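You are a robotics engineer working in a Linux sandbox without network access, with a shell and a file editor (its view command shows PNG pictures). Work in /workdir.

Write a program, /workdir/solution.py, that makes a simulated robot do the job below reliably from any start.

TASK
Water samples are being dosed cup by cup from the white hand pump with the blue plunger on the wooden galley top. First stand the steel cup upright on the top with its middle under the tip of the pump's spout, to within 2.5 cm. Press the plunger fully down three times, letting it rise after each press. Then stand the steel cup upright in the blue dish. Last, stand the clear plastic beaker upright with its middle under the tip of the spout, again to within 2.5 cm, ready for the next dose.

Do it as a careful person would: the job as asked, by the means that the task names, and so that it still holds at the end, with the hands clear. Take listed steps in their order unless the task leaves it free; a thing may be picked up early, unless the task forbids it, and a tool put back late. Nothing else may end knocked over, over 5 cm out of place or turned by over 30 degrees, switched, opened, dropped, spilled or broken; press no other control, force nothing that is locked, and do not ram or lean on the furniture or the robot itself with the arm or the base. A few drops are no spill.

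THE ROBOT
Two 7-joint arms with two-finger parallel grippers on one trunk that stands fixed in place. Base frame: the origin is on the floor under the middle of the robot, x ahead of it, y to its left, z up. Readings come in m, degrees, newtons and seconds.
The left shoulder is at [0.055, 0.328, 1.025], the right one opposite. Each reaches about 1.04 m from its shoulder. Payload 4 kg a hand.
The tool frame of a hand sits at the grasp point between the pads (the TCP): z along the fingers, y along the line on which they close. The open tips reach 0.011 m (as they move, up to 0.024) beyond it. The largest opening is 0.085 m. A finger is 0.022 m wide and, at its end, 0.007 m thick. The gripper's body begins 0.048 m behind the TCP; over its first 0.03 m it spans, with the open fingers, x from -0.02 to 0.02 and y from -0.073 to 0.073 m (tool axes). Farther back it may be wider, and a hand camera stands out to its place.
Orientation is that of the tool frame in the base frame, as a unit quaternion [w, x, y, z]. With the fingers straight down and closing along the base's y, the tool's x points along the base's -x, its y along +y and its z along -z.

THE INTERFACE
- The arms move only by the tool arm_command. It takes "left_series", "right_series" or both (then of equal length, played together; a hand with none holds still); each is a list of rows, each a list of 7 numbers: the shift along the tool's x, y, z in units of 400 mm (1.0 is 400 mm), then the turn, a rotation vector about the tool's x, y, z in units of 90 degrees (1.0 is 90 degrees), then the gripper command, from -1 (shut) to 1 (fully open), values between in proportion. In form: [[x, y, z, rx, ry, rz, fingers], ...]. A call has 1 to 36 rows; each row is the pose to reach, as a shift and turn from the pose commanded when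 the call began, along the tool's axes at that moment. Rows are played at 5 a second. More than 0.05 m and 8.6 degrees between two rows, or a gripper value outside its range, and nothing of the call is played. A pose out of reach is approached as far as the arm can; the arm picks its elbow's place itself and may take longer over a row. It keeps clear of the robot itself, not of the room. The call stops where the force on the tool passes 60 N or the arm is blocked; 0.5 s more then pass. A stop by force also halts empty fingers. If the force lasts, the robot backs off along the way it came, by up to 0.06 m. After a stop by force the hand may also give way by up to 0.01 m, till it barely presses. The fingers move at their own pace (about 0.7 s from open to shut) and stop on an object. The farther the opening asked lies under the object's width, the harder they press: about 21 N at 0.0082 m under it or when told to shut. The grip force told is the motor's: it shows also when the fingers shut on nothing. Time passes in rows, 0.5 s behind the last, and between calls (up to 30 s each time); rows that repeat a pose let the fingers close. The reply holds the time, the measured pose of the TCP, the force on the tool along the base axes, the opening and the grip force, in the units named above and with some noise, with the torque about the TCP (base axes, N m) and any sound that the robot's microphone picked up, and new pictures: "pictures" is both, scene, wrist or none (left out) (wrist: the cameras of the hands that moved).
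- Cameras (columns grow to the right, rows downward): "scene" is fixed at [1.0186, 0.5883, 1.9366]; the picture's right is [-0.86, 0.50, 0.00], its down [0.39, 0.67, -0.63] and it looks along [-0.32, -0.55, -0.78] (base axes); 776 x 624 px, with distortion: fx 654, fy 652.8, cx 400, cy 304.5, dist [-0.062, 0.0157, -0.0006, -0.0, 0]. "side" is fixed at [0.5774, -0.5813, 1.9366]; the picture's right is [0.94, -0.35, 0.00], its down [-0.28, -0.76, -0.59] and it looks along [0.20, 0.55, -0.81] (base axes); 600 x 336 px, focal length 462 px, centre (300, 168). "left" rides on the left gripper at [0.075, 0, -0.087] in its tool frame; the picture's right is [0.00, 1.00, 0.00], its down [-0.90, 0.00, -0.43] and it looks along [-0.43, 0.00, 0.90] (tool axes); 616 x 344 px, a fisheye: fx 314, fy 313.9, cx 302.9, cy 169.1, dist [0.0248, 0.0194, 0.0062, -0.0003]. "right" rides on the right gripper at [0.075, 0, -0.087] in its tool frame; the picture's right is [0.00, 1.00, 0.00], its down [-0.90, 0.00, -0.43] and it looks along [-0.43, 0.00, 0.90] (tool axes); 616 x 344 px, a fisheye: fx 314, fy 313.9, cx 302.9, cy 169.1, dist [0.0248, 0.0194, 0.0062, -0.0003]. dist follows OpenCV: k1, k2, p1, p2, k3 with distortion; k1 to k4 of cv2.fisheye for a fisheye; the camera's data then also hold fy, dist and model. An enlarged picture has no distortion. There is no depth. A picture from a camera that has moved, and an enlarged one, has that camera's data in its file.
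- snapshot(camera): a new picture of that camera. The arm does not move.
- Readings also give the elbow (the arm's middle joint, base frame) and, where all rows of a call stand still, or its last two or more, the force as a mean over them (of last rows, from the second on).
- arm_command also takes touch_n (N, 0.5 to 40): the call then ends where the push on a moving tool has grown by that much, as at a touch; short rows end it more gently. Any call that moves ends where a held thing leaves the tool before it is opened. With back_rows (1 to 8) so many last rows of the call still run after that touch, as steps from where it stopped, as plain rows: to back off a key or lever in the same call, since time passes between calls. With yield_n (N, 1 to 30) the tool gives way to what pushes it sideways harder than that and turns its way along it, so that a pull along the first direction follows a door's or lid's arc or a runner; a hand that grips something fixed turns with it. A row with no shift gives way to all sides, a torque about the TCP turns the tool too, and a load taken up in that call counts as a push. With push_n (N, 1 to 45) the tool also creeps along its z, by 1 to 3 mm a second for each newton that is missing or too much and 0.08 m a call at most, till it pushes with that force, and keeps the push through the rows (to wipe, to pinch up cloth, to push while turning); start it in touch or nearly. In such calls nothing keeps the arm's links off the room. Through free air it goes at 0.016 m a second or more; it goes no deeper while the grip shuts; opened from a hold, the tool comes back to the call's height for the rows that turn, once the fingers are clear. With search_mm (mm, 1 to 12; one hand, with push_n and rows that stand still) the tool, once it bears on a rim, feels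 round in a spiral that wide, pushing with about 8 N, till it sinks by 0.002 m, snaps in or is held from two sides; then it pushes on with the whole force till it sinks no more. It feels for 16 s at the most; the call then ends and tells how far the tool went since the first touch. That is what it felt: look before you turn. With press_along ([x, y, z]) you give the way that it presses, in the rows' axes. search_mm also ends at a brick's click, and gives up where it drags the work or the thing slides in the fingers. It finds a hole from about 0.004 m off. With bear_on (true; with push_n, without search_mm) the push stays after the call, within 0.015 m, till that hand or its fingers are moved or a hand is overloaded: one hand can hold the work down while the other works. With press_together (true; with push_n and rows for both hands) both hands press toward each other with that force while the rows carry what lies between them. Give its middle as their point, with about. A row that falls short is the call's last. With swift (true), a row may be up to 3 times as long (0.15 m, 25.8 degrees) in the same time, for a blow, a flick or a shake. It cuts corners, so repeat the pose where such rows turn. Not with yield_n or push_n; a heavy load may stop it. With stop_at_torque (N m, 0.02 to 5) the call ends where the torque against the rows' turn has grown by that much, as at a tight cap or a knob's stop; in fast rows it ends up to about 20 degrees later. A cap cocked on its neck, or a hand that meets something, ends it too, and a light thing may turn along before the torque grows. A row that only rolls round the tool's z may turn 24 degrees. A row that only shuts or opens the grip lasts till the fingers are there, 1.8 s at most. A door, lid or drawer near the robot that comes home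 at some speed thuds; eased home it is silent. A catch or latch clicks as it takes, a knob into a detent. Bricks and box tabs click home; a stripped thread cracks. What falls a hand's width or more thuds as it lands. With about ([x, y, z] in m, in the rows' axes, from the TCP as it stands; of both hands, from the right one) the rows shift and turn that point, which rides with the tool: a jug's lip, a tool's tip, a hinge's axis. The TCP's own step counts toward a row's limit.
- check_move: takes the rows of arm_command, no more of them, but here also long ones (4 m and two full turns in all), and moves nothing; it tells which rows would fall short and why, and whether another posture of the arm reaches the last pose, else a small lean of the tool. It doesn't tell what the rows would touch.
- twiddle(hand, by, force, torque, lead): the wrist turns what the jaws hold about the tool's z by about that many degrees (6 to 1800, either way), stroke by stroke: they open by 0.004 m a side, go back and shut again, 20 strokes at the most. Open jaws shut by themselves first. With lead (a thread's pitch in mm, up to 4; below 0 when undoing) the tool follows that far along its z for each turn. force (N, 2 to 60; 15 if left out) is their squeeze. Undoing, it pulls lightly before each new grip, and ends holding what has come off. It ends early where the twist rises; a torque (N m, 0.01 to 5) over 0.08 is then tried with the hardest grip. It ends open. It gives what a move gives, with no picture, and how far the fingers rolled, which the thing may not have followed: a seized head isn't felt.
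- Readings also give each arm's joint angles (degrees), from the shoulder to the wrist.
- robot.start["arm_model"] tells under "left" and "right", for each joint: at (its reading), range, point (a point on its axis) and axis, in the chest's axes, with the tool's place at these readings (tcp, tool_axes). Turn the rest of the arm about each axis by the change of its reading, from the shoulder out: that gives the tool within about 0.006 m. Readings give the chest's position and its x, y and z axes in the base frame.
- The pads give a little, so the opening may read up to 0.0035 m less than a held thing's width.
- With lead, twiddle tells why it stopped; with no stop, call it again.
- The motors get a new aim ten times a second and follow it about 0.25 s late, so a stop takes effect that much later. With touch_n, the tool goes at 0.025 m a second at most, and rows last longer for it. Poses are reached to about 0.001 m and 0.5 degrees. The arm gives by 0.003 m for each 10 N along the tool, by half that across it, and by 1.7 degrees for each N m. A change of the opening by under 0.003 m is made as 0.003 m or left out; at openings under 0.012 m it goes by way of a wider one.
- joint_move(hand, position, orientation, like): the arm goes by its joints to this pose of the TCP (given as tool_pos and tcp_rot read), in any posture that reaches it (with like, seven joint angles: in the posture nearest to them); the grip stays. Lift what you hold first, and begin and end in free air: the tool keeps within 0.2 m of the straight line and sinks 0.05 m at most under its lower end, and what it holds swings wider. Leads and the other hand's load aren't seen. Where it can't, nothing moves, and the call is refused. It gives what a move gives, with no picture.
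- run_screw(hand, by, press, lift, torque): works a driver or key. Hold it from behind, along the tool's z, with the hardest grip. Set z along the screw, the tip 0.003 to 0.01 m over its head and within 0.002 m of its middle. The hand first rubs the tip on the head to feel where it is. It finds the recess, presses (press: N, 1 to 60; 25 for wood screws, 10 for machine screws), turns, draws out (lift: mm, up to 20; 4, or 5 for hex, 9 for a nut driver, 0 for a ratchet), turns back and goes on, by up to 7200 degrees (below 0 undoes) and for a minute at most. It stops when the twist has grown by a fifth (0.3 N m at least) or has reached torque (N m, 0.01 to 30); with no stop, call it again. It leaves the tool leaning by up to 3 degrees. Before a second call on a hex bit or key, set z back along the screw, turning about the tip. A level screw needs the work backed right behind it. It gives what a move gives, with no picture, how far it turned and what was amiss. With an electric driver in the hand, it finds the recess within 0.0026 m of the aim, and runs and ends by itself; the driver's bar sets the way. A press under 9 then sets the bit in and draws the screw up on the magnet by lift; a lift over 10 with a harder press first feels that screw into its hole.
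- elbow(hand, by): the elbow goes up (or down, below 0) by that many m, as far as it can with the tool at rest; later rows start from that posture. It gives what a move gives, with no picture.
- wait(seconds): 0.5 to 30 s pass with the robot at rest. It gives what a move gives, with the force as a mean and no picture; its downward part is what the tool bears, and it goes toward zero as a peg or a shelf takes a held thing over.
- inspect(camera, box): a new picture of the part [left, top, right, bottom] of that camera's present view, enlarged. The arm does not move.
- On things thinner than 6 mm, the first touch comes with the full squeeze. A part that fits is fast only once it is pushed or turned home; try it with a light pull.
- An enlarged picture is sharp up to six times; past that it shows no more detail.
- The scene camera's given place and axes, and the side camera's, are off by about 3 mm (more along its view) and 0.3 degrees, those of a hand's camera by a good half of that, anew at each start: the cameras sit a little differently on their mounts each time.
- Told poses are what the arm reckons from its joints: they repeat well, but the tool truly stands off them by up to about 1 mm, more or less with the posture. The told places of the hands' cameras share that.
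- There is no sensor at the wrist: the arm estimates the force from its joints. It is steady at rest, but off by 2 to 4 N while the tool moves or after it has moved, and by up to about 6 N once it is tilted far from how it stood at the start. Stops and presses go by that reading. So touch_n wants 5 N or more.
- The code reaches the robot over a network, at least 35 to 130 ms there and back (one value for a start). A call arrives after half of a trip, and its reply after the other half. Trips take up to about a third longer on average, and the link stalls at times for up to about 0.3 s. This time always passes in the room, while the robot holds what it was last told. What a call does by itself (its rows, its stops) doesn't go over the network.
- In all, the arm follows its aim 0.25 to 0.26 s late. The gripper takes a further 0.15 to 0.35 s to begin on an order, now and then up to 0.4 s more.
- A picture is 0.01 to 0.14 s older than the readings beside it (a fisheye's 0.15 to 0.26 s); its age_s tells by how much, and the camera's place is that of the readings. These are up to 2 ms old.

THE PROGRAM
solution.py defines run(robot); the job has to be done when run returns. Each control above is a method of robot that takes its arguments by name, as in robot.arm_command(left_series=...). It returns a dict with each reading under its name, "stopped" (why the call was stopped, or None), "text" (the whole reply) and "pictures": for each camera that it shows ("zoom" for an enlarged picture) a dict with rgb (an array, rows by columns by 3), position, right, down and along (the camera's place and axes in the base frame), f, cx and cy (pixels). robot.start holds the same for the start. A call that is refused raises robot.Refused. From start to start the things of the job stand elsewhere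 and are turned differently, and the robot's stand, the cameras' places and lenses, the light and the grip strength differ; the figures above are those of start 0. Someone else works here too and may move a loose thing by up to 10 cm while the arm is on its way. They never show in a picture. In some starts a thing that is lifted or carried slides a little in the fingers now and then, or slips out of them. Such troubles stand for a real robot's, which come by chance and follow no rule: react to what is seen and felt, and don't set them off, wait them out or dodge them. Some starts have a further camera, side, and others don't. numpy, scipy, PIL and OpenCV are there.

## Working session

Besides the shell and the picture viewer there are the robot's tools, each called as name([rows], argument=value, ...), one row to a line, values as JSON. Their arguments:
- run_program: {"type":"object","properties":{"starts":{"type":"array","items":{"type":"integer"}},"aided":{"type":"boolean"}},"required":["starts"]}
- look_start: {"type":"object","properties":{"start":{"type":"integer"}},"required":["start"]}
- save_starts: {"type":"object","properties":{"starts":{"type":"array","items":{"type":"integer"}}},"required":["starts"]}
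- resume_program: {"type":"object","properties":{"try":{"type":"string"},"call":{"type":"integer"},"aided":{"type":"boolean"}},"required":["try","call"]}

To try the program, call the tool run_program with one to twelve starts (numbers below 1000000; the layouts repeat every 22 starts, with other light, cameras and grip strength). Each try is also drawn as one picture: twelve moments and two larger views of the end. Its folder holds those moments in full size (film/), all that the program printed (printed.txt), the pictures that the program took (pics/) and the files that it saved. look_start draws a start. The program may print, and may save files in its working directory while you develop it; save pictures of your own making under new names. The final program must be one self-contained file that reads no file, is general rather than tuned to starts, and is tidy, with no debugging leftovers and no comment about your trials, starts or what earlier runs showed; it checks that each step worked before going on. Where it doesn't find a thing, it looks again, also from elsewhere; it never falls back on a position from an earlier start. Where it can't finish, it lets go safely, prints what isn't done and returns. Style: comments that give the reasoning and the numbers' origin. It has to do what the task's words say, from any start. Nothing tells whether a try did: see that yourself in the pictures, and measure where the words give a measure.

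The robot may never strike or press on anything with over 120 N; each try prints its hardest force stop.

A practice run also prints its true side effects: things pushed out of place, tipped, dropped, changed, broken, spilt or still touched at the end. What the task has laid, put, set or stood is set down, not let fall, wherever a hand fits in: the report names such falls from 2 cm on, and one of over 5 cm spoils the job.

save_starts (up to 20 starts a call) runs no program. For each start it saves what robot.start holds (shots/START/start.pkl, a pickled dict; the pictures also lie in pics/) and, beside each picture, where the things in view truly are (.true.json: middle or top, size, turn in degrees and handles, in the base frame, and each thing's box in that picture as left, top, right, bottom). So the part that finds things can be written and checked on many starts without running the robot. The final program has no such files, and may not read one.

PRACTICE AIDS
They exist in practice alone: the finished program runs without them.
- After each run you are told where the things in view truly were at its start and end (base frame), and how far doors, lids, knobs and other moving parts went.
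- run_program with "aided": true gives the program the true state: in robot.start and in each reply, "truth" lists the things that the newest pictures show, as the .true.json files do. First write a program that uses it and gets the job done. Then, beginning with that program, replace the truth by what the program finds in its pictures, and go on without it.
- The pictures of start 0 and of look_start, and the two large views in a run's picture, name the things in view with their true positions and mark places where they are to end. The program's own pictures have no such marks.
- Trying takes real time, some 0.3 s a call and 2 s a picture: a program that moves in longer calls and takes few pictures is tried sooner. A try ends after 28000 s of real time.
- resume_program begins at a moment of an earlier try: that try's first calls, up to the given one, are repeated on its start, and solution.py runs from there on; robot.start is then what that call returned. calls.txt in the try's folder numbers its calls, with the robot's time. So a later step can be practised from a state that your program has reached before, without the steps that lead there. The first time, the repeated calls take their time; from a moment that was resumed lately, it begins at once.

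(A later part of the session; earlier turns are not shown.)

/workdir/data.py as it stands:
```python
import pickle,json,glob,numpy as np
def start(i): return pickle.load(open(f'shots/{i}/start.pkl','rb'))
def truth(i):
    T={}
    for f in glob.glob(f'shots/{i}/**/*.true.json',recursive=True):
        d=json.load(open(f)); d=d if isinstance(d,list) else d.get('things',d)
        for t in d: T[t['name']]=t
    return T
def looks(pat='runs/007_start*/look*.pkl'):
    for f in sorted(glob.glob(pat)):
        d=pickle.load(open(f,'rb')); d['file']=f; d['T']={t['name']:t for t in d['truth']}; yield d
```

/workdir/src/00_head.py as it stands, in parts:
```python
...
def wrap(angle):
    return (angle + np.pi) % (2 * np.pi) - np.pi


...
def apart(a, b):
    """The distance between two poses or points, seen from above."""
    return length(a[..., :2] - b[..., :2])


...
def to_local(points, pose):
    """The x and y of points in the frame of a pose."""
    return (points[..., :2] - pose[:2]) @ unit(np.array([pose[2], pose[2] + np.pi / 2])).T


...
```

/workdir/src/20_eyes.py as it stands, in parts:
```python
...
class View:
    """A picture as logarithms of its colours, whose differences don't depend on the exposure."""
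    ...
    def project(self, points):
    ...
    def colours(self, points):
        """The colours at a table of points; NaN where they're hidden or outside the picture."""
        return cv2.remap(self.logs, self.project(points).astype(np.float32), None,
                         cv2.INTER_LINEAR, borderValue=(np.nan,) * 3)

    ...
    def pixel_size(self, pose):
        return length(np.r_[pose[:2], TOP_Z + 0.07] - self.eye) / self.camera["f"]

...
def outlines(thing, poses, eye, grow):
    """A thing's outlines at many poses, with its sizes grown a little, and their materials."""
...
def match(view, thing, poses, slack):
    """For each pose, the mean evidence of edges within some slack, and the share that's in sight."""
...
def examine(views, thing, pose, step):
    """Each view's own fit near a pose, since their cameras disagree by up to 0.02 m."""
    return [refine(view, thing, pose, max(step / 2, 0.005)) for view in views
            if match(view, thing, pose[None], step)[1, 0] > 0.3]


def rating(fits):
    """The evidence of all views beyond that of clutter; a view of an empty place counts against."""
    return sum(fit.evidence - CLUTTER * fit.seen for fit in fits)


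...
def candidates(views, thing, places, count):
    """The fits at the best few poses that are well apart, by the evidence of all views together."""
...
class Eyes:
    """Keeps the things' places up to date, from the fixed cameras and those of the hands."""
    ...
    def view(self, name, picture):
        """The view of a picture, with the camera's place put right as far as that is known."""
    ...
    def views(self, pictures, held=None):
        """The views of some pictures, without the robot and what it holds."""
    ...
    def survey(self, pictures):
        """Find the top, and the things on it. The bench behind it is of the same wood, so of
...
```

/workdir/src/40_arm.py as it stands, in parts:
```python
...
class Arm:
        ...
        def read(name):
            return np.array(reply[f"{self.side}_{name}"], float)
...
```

```bash
cd /workdir; cat > tsee.py <<'E'
import sys,time
exec(''.join(open(f'src/{n}.py').read() for n in ('00_head','20_eyes','30_plan','40_arm')))
from data import start,truth,looks
np.set_printoptions(precision=3,suppress=True,linewidth=170)
NAMES={CUP:'steel cup',BEAKER:'mixing beaker',DISH:'weighing dish',PUMP:'galley pump plunger',TOP:'galley top'}
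def true_places(T,T0=None):
    P={}
    top=T.get('galley top') or T0['galley top']
    P[TOP]=np.r_[top['top'][:2],np.radians(top['yaw'])]
    pp=T.get(NAMES[PUMP]) or T0[NAMES[PUMP]]; P[PUMP]=np.r_[pp['centre'][:2],P[TOP][2]-np.pi/2]
    if NAMES[DISH] in T: P[DISH]=np.r_[T[NAMES[DISH]]['centre'][:2],np.radians(T[NAMES[DISH]]['yaw'])]
    for v in (CUP,BEAKER):
        if NAMES[v] in T: c=T[NAMES[v]]['centre']; P[v]=np.r_[c[:2],round(c[2]-v.height/2-TOP_Z,3)]
    return P
def draw(pic,P,scale=2,col=(0,255,0),im=None):
    v=View('x',pic); im=cv2.resize(pic['rgb'],None,fx=scale,fy=scale,interpolation=cv2.INTER_CUBIC) if im is None else im
    for t,p in P.items():
        for _,pts in outlines(t,p[None],v.eye,0):
            for u in v.project(pts[0]): cv2.circle(im,tuple(np.round((u+.5)*scale-.5).astype(int).tolist()),2,col,-1)
    return im
class FR:
    def __init__(s,st): s.start=st; s.pics={}
    def snapshot(s,camera): return {'pictures':{camera:s.pics[camera]}}
def eyes_of(s):
    r=FR(s); arms=[Arm(r,k) for k in('right','left')]; return r,arms,Eyes(r,arms)
def errs(E,P):
    out=[]
    for t in (TOP,PUMP,DISH,CUP,BEAKER):
        if t not in E.places: out.append(f'{str(t)[-4:]} MISSING'); continue
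        if t not in P: out.append(f'{str(t)[-4:]} ?'); continue
        d=apart(E.places[t],P[t])*1000; a=''
        if t in(TOP,PUMP,DISH):
            a=E.places[t][2]-P[t][2]; a=np.degrees(wrap(a) if t==PUMP else wrap(2*a)/2); a=f'/{a:+.1f}'
        out.append(f'{str(t)[-4:]} {d:4.1f}{a}({E.errors.get(t,0)*1000:.0f})'+('!!!' if d>25 else ''))
    return '  '.join(out)
E
cat > t_survey.py <<'E'
exec(open('tsee.py').read())
for i in map(int,sys.argv[1:]):
  s=start(i); P=true_places(truth(i))
  for drop in ((),('side',)):
    if drop and 'side' not in s['pictures']: continue
    s2=dict(s); s2['pictures']={k:v for k,v in s['pictures'].items() if k not in drop}
    r,arms,E=eyes_of(s2); t=time.time(); E.survey(s2['pictures'])
    print(i,'side' if 'side' in s2['pictures'] else '    ',errs(E,P),'%.1fs'%(time.time()-t),flush=True)
E
(python t_survey.py $(seq 0 19) > /tmp/p1.txt 2>&1 &  python t_survey.py $(seq 20 39) > /tmp/p2.txt 2>&1; wait); cat /tmp/p1.txt /tmp/p2.txt | cut -c1-200
```

```text
0 side  top  7.2/+0.1(0)  pump  9.5/+0.1(22)  dish  2.3/-0.2(15)   cup  8.0(19)  aker 11.9(21) 11.4s
0       top  7.2/+0.1(0)  pump  9.5/+0.1(22)  dish  2.3/-0.2(15)   cup  8.0(19)  aker 11.9(21) 8.6s
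1 side  top  5.0/+0.1(0)  pump  7.5/+0.1(23)  dish  5.5/-0.3(22)   cup  5.5(20)  aker  1.6(4) 10.8s
1       top  2.5/-0.2(0)  pump  7.6/-0.2(23)  dish  5.5/-0.3(22)   cup  5.5(20)  aker  1.6(4) 8.4s
2 side  top  2.1/+0.2(0)  pump  3.4/+0.2(18)  dish  4.9/-0.2(12)   cup  1.1(14)  aker  3.8(17) 11.1s
2       top  2.1/+0.2(0)  pump  3.4/+0.2(18)  dish  4.9/-0.2(12)   cup  1.1(14)  aker  3.8(17) 8.6s
3 side  top 10.6/+0.3(0)  pump 15.7/+0.3(31)  dish  4.4/+0.2(24)   cup  9.9(20)  aker 10.3(20) 11.4s
3       top 10.6/+0.3(0)  pump MISSING  dish 14.3/-0.0(26)   cup  9.9(20)  aker 10.4(20) 8.7s
4 side  top  2.8/-0.1(0)  pump  5.3/-0.1(22)  dish  8.0/-0.2(18)   cup  5.5(18)  aker  2.1(19) 10.4s
4       top  8.5/-0.2(0)  pump  5.2/-0.2(22)  dish  8.0/-0.3(18)   cup  5.5(18)  aker  2.0(19) 8.1s
5 side  top  2.0/+0.0(0)  pump 11.0/+0.0(21)  dish  8.5/-0.3(18)   cup 10.9(19)  aker 16.4(19) 11.8s
5       top  9.6/+0.1(0)  pump 11.0/+0.1(21)  dish  8.4/-0.3(18)   cup 10.9(19)  aker 15.9(19) 8.7s
6 side  top  3.1/+0.1(0)  pump  1.3/+0.1(25)  dish  2.4/-0.0(18)   cup  0.5(21)  aker  2.4(23) 11.3s
6       top  1.9/-0.3(0)  pump  1.5/-0.3(25)  dish  2.3/-0.0(18)   cup  0.5(21)  aker  2.4(23) 8.5s
7 side  top  7.1/+0.1(0)  pump  7.3/+0.1(23)  dish  7.8/-0.5(17)   cup  3.9(19)  aker  5.7(18) 11.6s
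7       top  4.0/-0.1(0)  pump  7.2/-0.1(23)  dish  8.0/-0.5(17)   cup MISSING  aker  5.5(18) 8.6s
8 side  top  0.4/-0.4(0)  pump  1.6/-0.4(18)  dish  0.9/-0.6(21)   cup  2.4(19)  aker  1.2(18) 11.1s
8       top  0.4/-0.4(0)  pump  1.6/-0.4(18)  dish  0.9/-0.6(21)   cup  2.4(19)  aker  1.2(18) 9.0s
9 side  top 11.8/+0.3(0)  pump  6.8/+0.3(21)  dish 12.1/+0.5(20)   cup  4.2(7)  aker  7.8(12) 11.9s
9       top 11.8/+0.3(0)  pump MISSING  dish 12.1/+0.5(20)   cup  4.2(7)  aker  7.8(12) 8.7s
10 side  top  5.1/+0.1(0)  pump  6.0/+0.1(21)  dish  0.9/-0.1(19)   cup  2.4(10)  aker  2.2(6) 11.4s
10       top 10.9/+0.1(0)  pump MISSING  dish  0.8/-0.1(19)   cup  2.3(10)  aker  2.4(6) 8.2s
11 side  top  3.5/-0.1(0)  pump  7.3/-0.1(19)  dish 12.4/-0.4(19)   cup 11.9(20)  aker  4.1(20) 11.2s
11       top 12.8/-0.1(0)  pump  7.3/-0.1(19)  dish 12.4/-0.4(19)   cup 11.9(20)  aker  3.5(20) 8.9s
12 side  top  2.8/+0.4(0)  pump  4.5/+0.4(29)  dish  6.4/+0.4(19)   cup  1.8(4)  aker  9.7(10) 11.6s
12       top  7.4/-0.2(0)  pump 16.4/-0.2(33)  dish  6.4/+0.4(19)   cup  1.8(4)  aker 10.4(10) 8.5s
13 side  top  3.8/+0.1(0)  pump  1.2/+0.1(24)  dish  3.0/-0.7(18)   cup  1.2(19)  aker  1.3(20) 11.4s
13       top  1.6/-0.4(0)  pump  0.3/-0.4(25)  dish  2.8/-0.7(18)   cup  1.1(19)  aker  1.3(20) 8.7s
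14 side  top  9.3/+0.3(0)  pump  6.8/+0.3(19)  dish  8.1/+0.5(22)   cup  9.5(19)  aker  8.8(17) 11.9s
14       top  9.3/+0.3(0)  pump  6.8/+0.3(19)  dish  8.1/+0.5(22)   cup  9.5(19)  aker  8.8(17) 8.0s
15 side  top  2.4/+0.4(0)  pump  3.9/+0.4(24)  dish  8.3/+0.2(23)   cup  4.6(19)  aker  1.8(7) 12.0s
15       top  3.3/-0.0(0)  pump MISSING  dish  8.3/+0.2(23)   cup  4.7(19)  aker  1.7(7) 9.4s
16 side  top  4.9/+0.1(0)  pump  5.3/+0.1(19)  dish  2.8/+0.1(16)   cup  6.5(21)  aker  5.5(18) 13.0s
16       top  4.9/+0.1(0)  pump  5.3/+0.1(19)  dish  2.8/+0.1(16)   cup  6.5(21)  aker  5.5(18) 9.1s
17 side  top  7.4/-0.2(0)  pump  8.0/-0.2(24)  dish  6.7/-0.1(18)   cup  7.3(20)  aker  7.0(23) 12.9s
17       top 12.3/-0.7(0)  pump  7.9/-0.7(24)  dish  6.6/-0.0(18)   cup  7.3(20)  aker  6.9(23) 9.0s
18 side  top  4.5/-0.2(0)  pump  6.1/-0.2(23)  dish  4.3/+0.3(21)   cup  5.2(18)  aker  2.8(6) 12.2s
18       top  4.5/-0.2(0)  pump MISSING  dish  4.3/+0.4(21)   cup  5.2(18)  aker  2.8(6) 9.1s
19 side  top  4.4/-0.1(0)  pump  3.2/-0.1(22)  dish  3.0/-0.2(18)   cup  2.3(19)  aker  3.2(18) 12.3s
19       top  2.4/+0.0(0)  pump  3.3/+0.0(22)  dish  3.0/-0.2(18)   cup  2.2(19)  aker  2.9(18) 9.2s
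20 side  top  5.1/-0.1(0)  pump 19.4/-0.1(22)  dish  7.2/-0.5(18)   cup 13.8(20)  aker 15.7(20) 10.9s
20       top  9.6/-0.3(0)  pump 19.4/-0.3(22)  dish  7.5/-0.5(18)   cup 13.8(20)  aker 15.8(20) 8.2s
21 side  top 17.2/-0.3(0)  pump 13.0/-0.3(24)  dish  4.9/-0.0(18)   cup  4.4(11)  aker  7.1(11) 10.9s
21       top 17.2/-0.3(0)  pump 13.0/-0.3(24)  dish  5.0/-0.0(18)   cup  4.5(11)  aker  7.0(11) 8.4s
22 side  top  5.9/-0.2(0)  pump 13.3/-0.2(22)  dish  0.9/-0.0(14)   cup  9.9(18)  aker 10.4(22) 11.1s
22       top  9.2/-0.3(0)  pump 13.4/-0.3(22)  dish  0.8/+0.1(14)   cup  9.8(18)  aker 10.4(22) 8.7s
23 side  top 14.2/-0.3(0)  pump  9.6/+179.7(22)  dish 17.0/-0.9(23)   cup 13.4(19)  aker  3.3(4) 11.7s
23       top 14.0/-0.2(0)  pump MISSING  dish 17.0/-0.9(23)   cup 13.4(19)  aker  3.3(4) 8.1s
24 side  top  8.2/-0.2(0)  pump  2.4/-0.2(25)  dish  5.1/-0.3(13)   cup  1.2(14)  aker  2.6(21) 10.9s
24       top  7.1/-0.1(0)  pump  5.6/-0.1(27)  dish  5.0/-0.3(13)   cup  1.1(14)  aker  5.8(22) 8.2s
25 side  top  5.4/-0.2(0)  pump  3.4/-0.2(21)  dish  5.1/-0.2(21)   cup  3.2(18)  aker  4.6(18) 11.8s
25       top  5.4/-0.2(0)  pump MISSING  dish  5.1/-0.2(21)   cup  3.2(18)  aker  4.6(18) 8.6s
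26 side  top  3.7/-0.0(0)  pump  3.7/-0.0(19)  dish  4.7/+0.3(21)   cup  3.8(19)  aker  1.8(18) 10.8s
26       top  3.7/-0.0(0)  pump  3.7/-0.0(19)  dish  4.7/+0.3(21)   cup  3.8(19)  aker  1.8(18) 8.5s
27 side  top  5.2/-0.1(0)  pump  1.9/-0.1(25)  dish  3.0/-0.3(19)   cup  1.1(20)  aker  4.8(23) 11.6s
27       top  3.2/+0.0(0)  pump  1.9/+0.0(25)  dish  2.8/-0.3(19)   cup  1.1(20)  aker  0.9(23) 8.5s
28 side  top  3.8/-0.0(0)  pump  2.5/-0.0(23)  dish  5.9/-0.2(18)   cup  5.2(19)  aker  4.9(20) 11.1s
28       top  7.9/-0.5(0)  pump  1.8/-0.5(24)  dish  5.6/-0.2(18)   cup  5.2(19)  aker  5.2(20) 8.7s
29 side  top  4.0/-0.1(0)  pump  7.8/-0.1(18)  dish  4.8/-0.8(18)   cup  7.2(20)  aker  7.4(20) 11.7s
29       top  8.3/+0.3(0)  pump  8.0/+0.3(18)  dish  5.0/-0.8(18)   cup  7.2(20)  aker  7.4(20) 8.5s
30 side  top  7.3/+0.2(0)  pump  7.9/+0.2(19)  dish  6.1/+0.0(20)   cup  6.1(19)  aker  6.9(18) 11.6s
30       top  7.3/+0.2(0)  pump  7.9/+0.2(19)  dish  6.1/+0.0(20)   cup  6.1(19)  aker  6.9(18) 8.5s
31 side  top  1.0/-0.1(0)  pump 14.8/-0.1(21)  dish 19.0/-0.5(21)   cup  0.5(4)  aker  2.1(5) 11.2s
31       top 15.8/-0.2(0)  pump 14.8/-0.2(21)  dish 18.8/-0.5(21)   cup  0.5(4)  aker  1.6(5) 8.5s
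32 side  top  7.7/+0.3(0)  pump  2.7/+0.3(20)  dish  2.7/+0.0(16)   cup  3.6(10)  aker  2.7(6) 11.7s
32       top  4.7/-0.1(0)  pump  3.0/-0.1(19)  dish  2.7/+0.0(16)   cup  3.5(10)  aker  2.3(6) 8.6s
33 side  top  2.8/+0.0(0)  pump 10.3/+0.0(23)  dish  7.7/-0.2(19)   cup 10.1(20)  aker  7.7(18) 11.2s
33       top 10.1/-0.0(0)  pump 10.0/-0.0(23)  dish  7.9/-0.2(19)   cup 10.1(20)  aker  7.5(18) 8.9s
34 side  top  5.3/-0.1(0)  pump  2.4/-0.1(26)  dish  4.8/+0.2(19)   cup  0.7(4)  aker  2.8(8) 12.2s
34       top  5.3/-0.1(0)  pump  2.4/-0.1(26)  dish  4.8/+0.2(19)   cup  0.7(4)  aker  2.8(8) 8.0s
35 side  top  4.6/+0.2(0)  pump  4.7/+0.2(22)  dish  5.3/-0.5(18)   cup  4.8(19)  aker  4.5(19) 12.0s
35       top 12.1/-0.0(0)  pump  4.4/-0.0(22)  dish  5.4/-0.5(18)   cup  4.8(19)  aker  4.6(19) 9.9s
36 side  top  1.8/+0.2(0)  pump  0.7/+0.2(18)  dish  1.5/+0.2(18)   cup  2.0(18)  aker  3.3(18) 13.2s
36       top  1.8/+0.2(0)  pump  0.7/+0.2(18)  dish  1.5/+0.2(18)   cup  2.0(18)  aker  3.3(18) 9.3s
37 side  top  1.0/-0.1(0)  pump  7.2/-0.1(23)  dish  5.2/+0.3(18)   cup  8.8(20)  aker  3.8(6) 12.2s
37       top  6.0/+0.0(0)  pump  7.1/+0.0(23)  dish  5.3/+0.3(18)   cup  8.8(20)  aker  3.8(6) 9.2s
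38 side  top  5.5/+0.1(0)  pump 10.9/+0.1(21)  dish  4.7/+0.4(15)   cup  6.7(21)  aker  9.1(18) 12.4s
38       top  9.3/+0.0(0)  pump 10.9/+0.0(21)  dish  4.9/+0.3(15)   cup MISSING  aker  9.2(18) 9.6s
39 side  top  9.4/-0.2(0)  pump  6.0/-0.2(19)  dish  9.6/+0.0(20)   cup  7.5(18)  aker  6.4(17) 12.4s
39       top  9.4/-0.2(0)  pump  6.0/-0.2(19)  dish  9.6/+0.0(20)   cup  7.5(18)  aker  6.4(17) 9.4s
```

```bash
cd /workdir; cat > t_ev.py <<'E'
exec(open('tsee.py').read())
for i in map(int,sys.argv[2:]):
    s=start(i); P=true_places(truth(i)); thing={'pump':PUMP,'cup':CUP,'beaker':BEAKER,'dish':DISH}[sys.argv[1]]
    r,arms,E=eyes_of(s); V=E.views(s['pictures'])
    def d(fits): return ' '.join(f'{f.view.name} {f.evidence:.2f}/{f.seen:.2f}' for f in fits)+f' => {rating(fits):.2f}'
    print(i,'true',d(examine(V,thing,P[thing],0.01)))
    if thing==PUMP: print('   flip',d(examine(V,thing,P[thing]+[0,0,np.pi],0.01)))
    for fits in candidates([v for v in V if v.name!='side'],thing,P,3):
        if fits: print('     cand',fits[0].pose-P[thing],d(fits))
E
python t_ev.py pump 3 9 10 15 18 23 25 12 0 1 2; python t_ev.py cup 7 38
```

```text
3 true scene 0.59/1.00 side 0.89/1.00 => 0.79
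   flip scene 0.39/1.00 side 0.43/1.00 => 0.12
     cand [-0.     0.011  0.   ] scene 0.59/1.00 => 0.24
     cand [-0.393 -0.027  0.   ] scene 0.13/1.00 right 0.17/0.76 => -0.31
     cand [ 0.029  0.01  -0.   ] scene 0.29/1.00 => -0.06
9 true scene 0.55/1.00 side 0.83/1.00 => 0.68
   flip scene 0.55/1.00 side 0.37/1.00 => 0.22
     cand [ 0.003 -0.005  3.142] scene 0.55/1.00 => 0.20
     cand [-0.286  0.299  3.142] scene 0.31/1.00 left 0.09/0.60 => -0.16
     cand [-0.259 -0.053 -0.   ] scene 0.05/1.00 left 0.11/0.62 => -0.40
10 true scene 0.47/1.00 side 0.64/1.00 => 0.41
   flip scene 0.50/1.00 side 0.26/1.00 => 0.07
     cand [ 0.001 -0.006  0.   ] scene 0.47/1.00 => 0.12
     cand [-0.339 -0.192 -0.   ] scene 0.09/1.00 left 0.16/0.71 => -0.35
     cand [-0.204  0.279  3.142] scene 0.15/1.00 => -0.20
15 true scene 0.39/1.00 side 0.87/1.00 => 0.56
   flip scene 0.48/1.00 side 0.49/1.00 => 0.27
     cand [-0.003 -0.002  3.142] scene 0.48/1.00 => 0.13
     cand [-0.398  0.027  3.142] scene 0.11/1.00 right 0.13/0.52 => -0.29
     cand [ 0.005 -0.049  3.142] scene 0.21/1.00 => -0.14
18 true scene 0.43/1.00 side 0.87/1.00 => 0.60
   flip scene 0.43/1.00 side 0.47/1.00 => 0.20
     cand [-0.006  0.003  0.   ] scene 0.44/1.00 => 0.09
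     cand [-0.388 -0.007  3.142] scene 0.13/1.00 right 0.11/0.45 => -0.27
     cand [-0.335 -0.033  0.   ] scene 0.09/1.00 right 0.12/0.74 => -0.40
23 true scene 0.60/1.00 side 0.82/1.00 => 0.72
   flip scene 0.53/1.00 side 0.57/1.00 => 0.40
     cand [-0.     0.01   3.142] scene 0.53/1.00 => 0.18
     cand [-0.313  0.265  3.142] scene 0.28/0.97 right 0.10/1.00 => -0.31
     cand [-0.235  0.188  0.   ] scene 0.17/1.00 right 0.07/0.93 => -0.43
25 true scene 0.53/1.00 side 0.74/1.00 => 0.56
   flip scene 0.46/1.00 side 0.31/1.00 => 0.07
     cand [ 0.004  0.    -0.   ] scene 0.53/1.00 => 0.18
     cand [-0.381 -0.033 -0.   ] scene 0.13/1.00 right 0.15/0.76 => -0.34
     cand [-0.401  0.232  3.142] scene 0.15/1.00 left 0.14/0.66 => -0.29
12 true scene 0.64/1.00 side 0.78/1.00 => 0.71
   flip scene 0.46/1.00 side 0.41/1.00 => 0.17
     cand [-0.005 -0.015  0.   ] scene 0.64/1.00 => 0.29
     cand [-0.055  0.361  0.   ] scene 0.24/1.00 right 0.12/0.53 => -0.18
     cand [-0.037  0.411 -0.   ] scene 0.15/1.00 right 0.18/0.79 => -0.31
0 true scene 0.78/1.00 side 0.57/1.00 => 0.65
   flip scene 0.35/1.00 side 0.51/1.00 => 0.17
     cand [-0.002 -0.009  0.   ] scene 0.78/1.00 => 0.43
     cand [-0.388 -0.04   3.142] scene 0.29/1.00 right 0.11/0.95 => -0.29
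     cand [-0.388  0.217  3.142] scene 0.05/1.00 right 0.19/0.78 left 0.13/0.55 => -0.44
1 true scene 0.73/1.00 side 0.73/1.00 => 0.75
   flip scene 0.58/1.00 side 0.48/1.00 => 0.36
     cand [-0.007  0.002  0.   ] scene 0.73/1.00 => 0.38
     cand [-0.213  0.223  3.142] scene 0.34/1.00 right 0.05/0.88 => -0.27
     cand [-0.217  0.346  0.   ] scene 0.35/1.00 right 0.06/0.67 => -0.17
2 true scene 0.75/1.00 side 0.73/1.00 => 0.78
   flip scene 0.66/1.00 side 0.66/1.00 => 0.62
     cand [-0.003 -0.     0.   ] scene 0.75/1.00 => 0.40
     cand [-0.272  0.338  0.   ] scene 0.13/1.00 left 0.08/0.66 => -0.37
     cand [-0.119 -0.167  3.142] scene 0.06/1.00 => -0.29
7 true scene 0.94/1.00 side 0.98/1.00 => 1.22
     cand [-0.208  0.313  0.   ] scene 0.33/1.00 left 0.22/1.00 => -0.14
     cand [-0.003  0.002  0.   ] scene 0.94/1.00 => 0.59
     cand [-0.207  0.084  0.   ] scene 0.14/1.00 right 0.45/1.00 left 0.04/0.29 => -0.16
38 true scene 0.63/1.00 side 1.00/1.00 => 0.93
     cand [-0.325 -0.116  0.   ] scene 0.45/1.00 right 0.12/1.00 left 0.04/0.38 => -0.22
     cand [-0.006  0.003  0.   ] scene 0.63/1.00 => 0.28
     cand [-0.326 -0.138  0.   ] scene 0.37/1.00 right 0.11/1.00 left 0.04/0.38 => -0.31
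```

```bash
cd /workdir; cat > t_ev2.py <<'E'
exec(open('tsee.py').read())
ims=[]
for i in range(40):
    s=start(i); P=true_places(truth(i))
    r,arms,E=eyes_of(s); V=E.views({'scene':s['pictures']['scene']}); v=V[0]
    f=examine(V,PUMP,P[PUMP],0.01)[0]; sl=max(1.6*v.pixel_size(f.pose),.002)
    parts=[np.nanmean(np.clip(e(v.colours(a),v.colours(b)),-1,1)) for (e,a),(_,b) in zip(*(outlines(PUMP,f.pose[None],v.eye,k*sl) for k in(-1,1)))]
    print(i,to_local(P[PUMP],P[TOP]),'%.2f'%f.evidence,np.array(parts).round(2),'px %.4f'%v.pixel_size(f.pose))
    if i in(3,9,10,15,18,23,25,0):
        u=v.project(np.r_[P[PUMP][:2],1.0]).round().astype(int); im=s['pictures']['scene']['rgb'][u[1]-50:u[1]+50,u[0]-50:u[0]+50]
        ims.append(cv2.resize(im,None,fx=3,fy=3,interpolation=cv2.INTER_CUBIC))
cv2.imwrite('v/pumps.png',np.vstack([np.hstack(ims[:4]),np.hstack(ims[4:])])[...,::-1])
E
python t_ev2.py
```

```text
0 [0.32 0.18] 0.78 [0.42 0.75 0.88 1.  ] px 0.0020
1 [0.32 0.18] 0.73 [0.22 0.8  0.82 1.  ] px 0.0022
2 [0.32 0.18] 0.75 [0.93 0.36 0.95 0.66] px 0.0014
3 [0.32 0.18] 0.59 [0.28 0.36 0.83 0.75] px 0.0014
4 [0.32 0.18] 0.83 [0.51 0.98 0.82 1.  ] px 0.0018
5 [0.32 0.18] 0.73 [0.36 0.81 0.82 0.88] px 0.0018
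6 [0.32 0.18] 0.74 [0.37 0.78 0.84 0.92] px 0.0020
7 [0.32 0.18] 0.68 [0.23 0.69 0.88 0.86] px 0.0020
8 [0.32 0.18] 0.82 [0.91 0.59 0.83 0.87] px 0.0014
9 [0.32 0.18] 0.55 [0.82 0.22 0.83 0.26] px 0.0014
10 [0.32 0.18] 0.47 [0.93 0.77 0.39 0.  ] px 0.0013
11 [0.32 0.18] 0.70 [0.56 0.37 0.88 0.82] px 0.0013
12 [0.32 0.18] 0.64 [0.74 0.2  0.82 0.64] px 0.0025
13 [0.32 0.18] 0.73 [0.2  0.95 0.85 0.92] px 0.0022
14 [0.32 0.18] 0.68 [0.41 0.82 0.73 0.77] px 0.0014
15 [0.32 0.18] 0.39 [0.3  0.27 0.82 0.15] px 0.0014
16 [0.32 0.18] 0.68 [0.86 0.15 0.77 0.77] px 0.0015
17 [0.32 0.18] 0.84 [0.77 0.88 0.68 1.  ] px 0.0022
18 [0.32 0.18] 0.43 [0.29 0.13 0.75 0.43] px 0.0014
19 [0.32 0.18] 0.67 [0.23 0.89 0.81 0.78] px 0.0018
20 [0.32 0.18] 0.81 [0.44 0.9  0.86 1.  ] px 0.0019
21 [0.32 0.18] 0.90 [0.8  0.92 0.86 1.  ] px 0.0020
22 [0.32 0.18] 0.74 [0.2  0.93 0.82 0.98] px 0.0016
23 [0.32 0.18] 0.60 [0.99 0.42 0.85 0.18] px 0.0015
24 [0.32 0.18] 0.77 [0.23 0.97 0.87 1.  ] px 0.0027
25 [0.32 0.18] 0.53 [ 0.51 -0.17  0.73  0.75] px 0.0015
26 [0.32 0.18] 0.72 [0.7  0.41 0.81 0.82] px 0.0014
27 [0.32 0.18] 0.78 [0.46 0.82 0.87 0.92] px 0.0019
28 [0.32 0.18] 0.64 [0.23 0.74 0.88 0.7 ] px 0.0020
29 [0.32 0.18] 0.79 [0.81 0.74 0.81 0.78] px 0.0014
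30 [0.32 0.18] 0.86 [0.96 0.72 0.8  0.93] px 0.0018
31 [0.32 0.18] 0.64 [0.37 0.26 0.86 0.88] px 0.0017
32 [0.32 0.18] 0.61 [0.78 0.23 0.79 0.54] px 0.0014
33 [0.32 0.18] 0.69 [0.22 0.72 0.87 0.89] px 0.0019
34 [0.32 0.18] 0.75 [0.28 0.74 0.89 1.  ] px 0.0026
35 [0.32 0.18] 0.66 [0.23 0.62 0.88 0.84] px 0.0020
36 [0.32 0.18] 0.75 [0.78 0.86 0.82 0.6 ] px 0.0014
37 [0.32 0.18] 0.71 [0.24 0.8  0.87 0.89] px 0.0020
38 [0.32 0.18] 0.74 [0.31 0.86 0.82 0.93] px 0.0018
39 [0.32 0.18] 0.77 [0.86 0.39 0.82 0.88] px 0.0015
```

View /workdir/v/pumps.png

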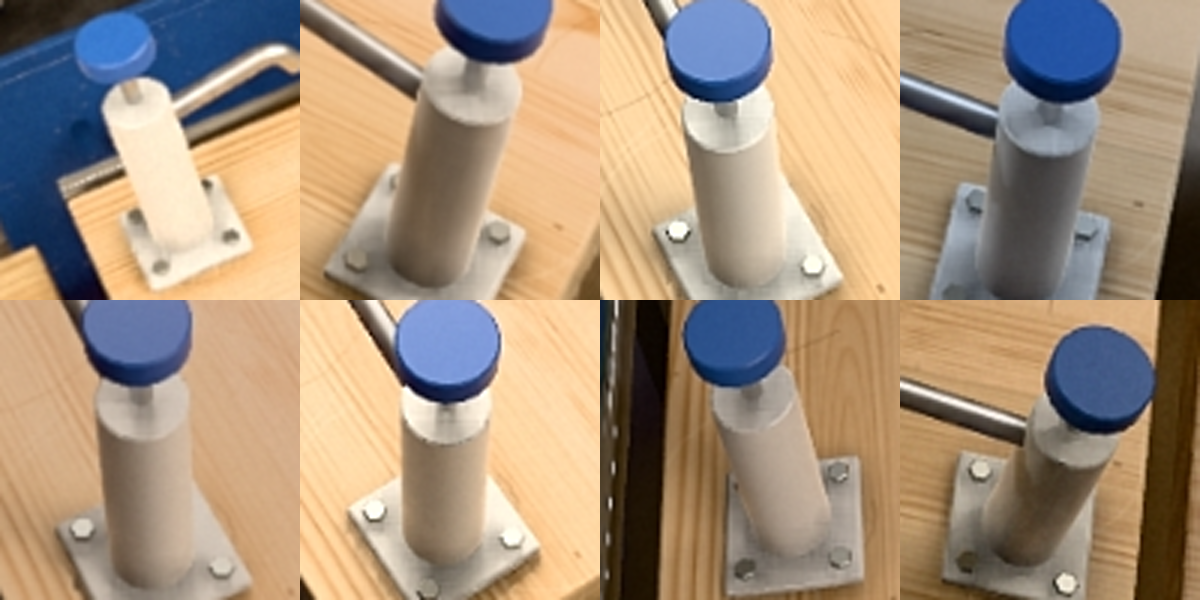

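```bash
cd /workdir; cat > t_ev2.py <<'E'
exec(open('tsee.py').read())
ims=[]
for i in (3,9,10,15,18,23,25,4):
    s=start(i); P=true_places(truth(i))
    r,arms,E=eyes_of(s); V=E.views({'scene':s['pictures']['scene']}); v=V[0]
    f=examine(V,PUMP,P[PUMP],0.01)[0]
    for sl in (.0022,.003,.004,.005):
        parts=[np.nanmean(np.clip(e(v.colours(a),v.colours(b)),-1,1)) for (e,a),(_,b) in zip(*(outlines(PUMP,f.pose[None],v.eye,k*sl) for k in(-1,1)))]
        print(i,sl,np.array(parts).round(2),match(v,PUMP,f.pose[None],sl)[0])
    im=draw(s['pictures']['scene'],{PUMP:f.pose},3)
    u=(3*v.project(np.r_[P[PUMP][:2],1.0])).round().astype(int); im=np.pad(im,((200,200),(200,200),(0,0)))[u[1]:u[1]+400,u[0]:u[0]+400]
    ims.append(im)
cv2.imwrite('v/pumps.png',np.vstack([np.hstack(ims[:4]),np.hstack(ims[4:])])[...,::-1])
E
python t_ev2.py
```

```text
3 0.0022 [0.28 0.37 0.83 0.75] [0.595]
3 0.003 [0.46 0.42 0.84 0.78] [0.655]
3 0.004 [0.68 0.44 0.84 0.8 ] [0.72]
3 0.005 [0.89 0.44 0.84 0.81] [0.777]
9 0.0022 [0.81 0.21 0.83 0.26] [0.543]
9 0.003 [0.97 0.24 0.84 0.26] [0.584]
9 0.004 [1.   0.26 0.84 0.25] [0.595]
9 0.005 [1.   0.3  0.85 0.25] [0.604]
10 0.0022 [ 0.94  0.79  0.38 -0.03] [0.458]
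10 0.003 [ 0.94  0.79  0.36 -0.15] [0.418]
10 0.004 [ 0.94  0.77  0.32 -0.16] [0.399]
10 0.005 [ 0.95  0.75  0.2  -0.15] [0.367]
15 0.0022 [0.31 0.27 0.82 0.15] [0.394]
15 0.003 [0.48 0.31 0.82 0.16] [0.447]
15 0.004 [0.71 0.34 0.83 0.14] [0.505]
15 0.005 [0.87 0.37 0.84 0.15] [0.551]
18 0.0022 [0.27 0.13 0.76 0.43] [0.428]
18 0.003 [0.49 0.15 0.74 0.48] [0.498]
18 0.004 [0.75 0.2  0.72 0.57] [0.594]
18 0.005 [0.91 0.26 0.71 0.56] [0.637]
23 0.0022 [0.99 0.42 0.84 0.13] [0.581]
23 0.003 [1.   0.42 0.86 0.23] [0.623]
23 0.004 [1.   0.43 0.88 0.25] [0.637]
23 0.005 [1.   0.48 0.9  0.25] [0.648]
25 0.0022 [ 0.47 -0.18  0.74  0.71] [0.507]
25 0.003 [ 0.69 -0.13  0.72  0.81] [0.593]
25 0.004 [ 0.92 -0.1   0.71  0.84] [0.662]
25 0.005 [ 1.   -0.08  0.71  0.86] [0.694]
4 0.0022 [0.47 0.93 0.82 0.99] [0.806]
4 0.003 [0.53 0.98 0.82 1.  ] [0.833]
4 0.004 [0.59 1.   0.83 1.  ] [0.853]
4 0.005 [0.64 1.   0.83 1.  ] [0.866]
```

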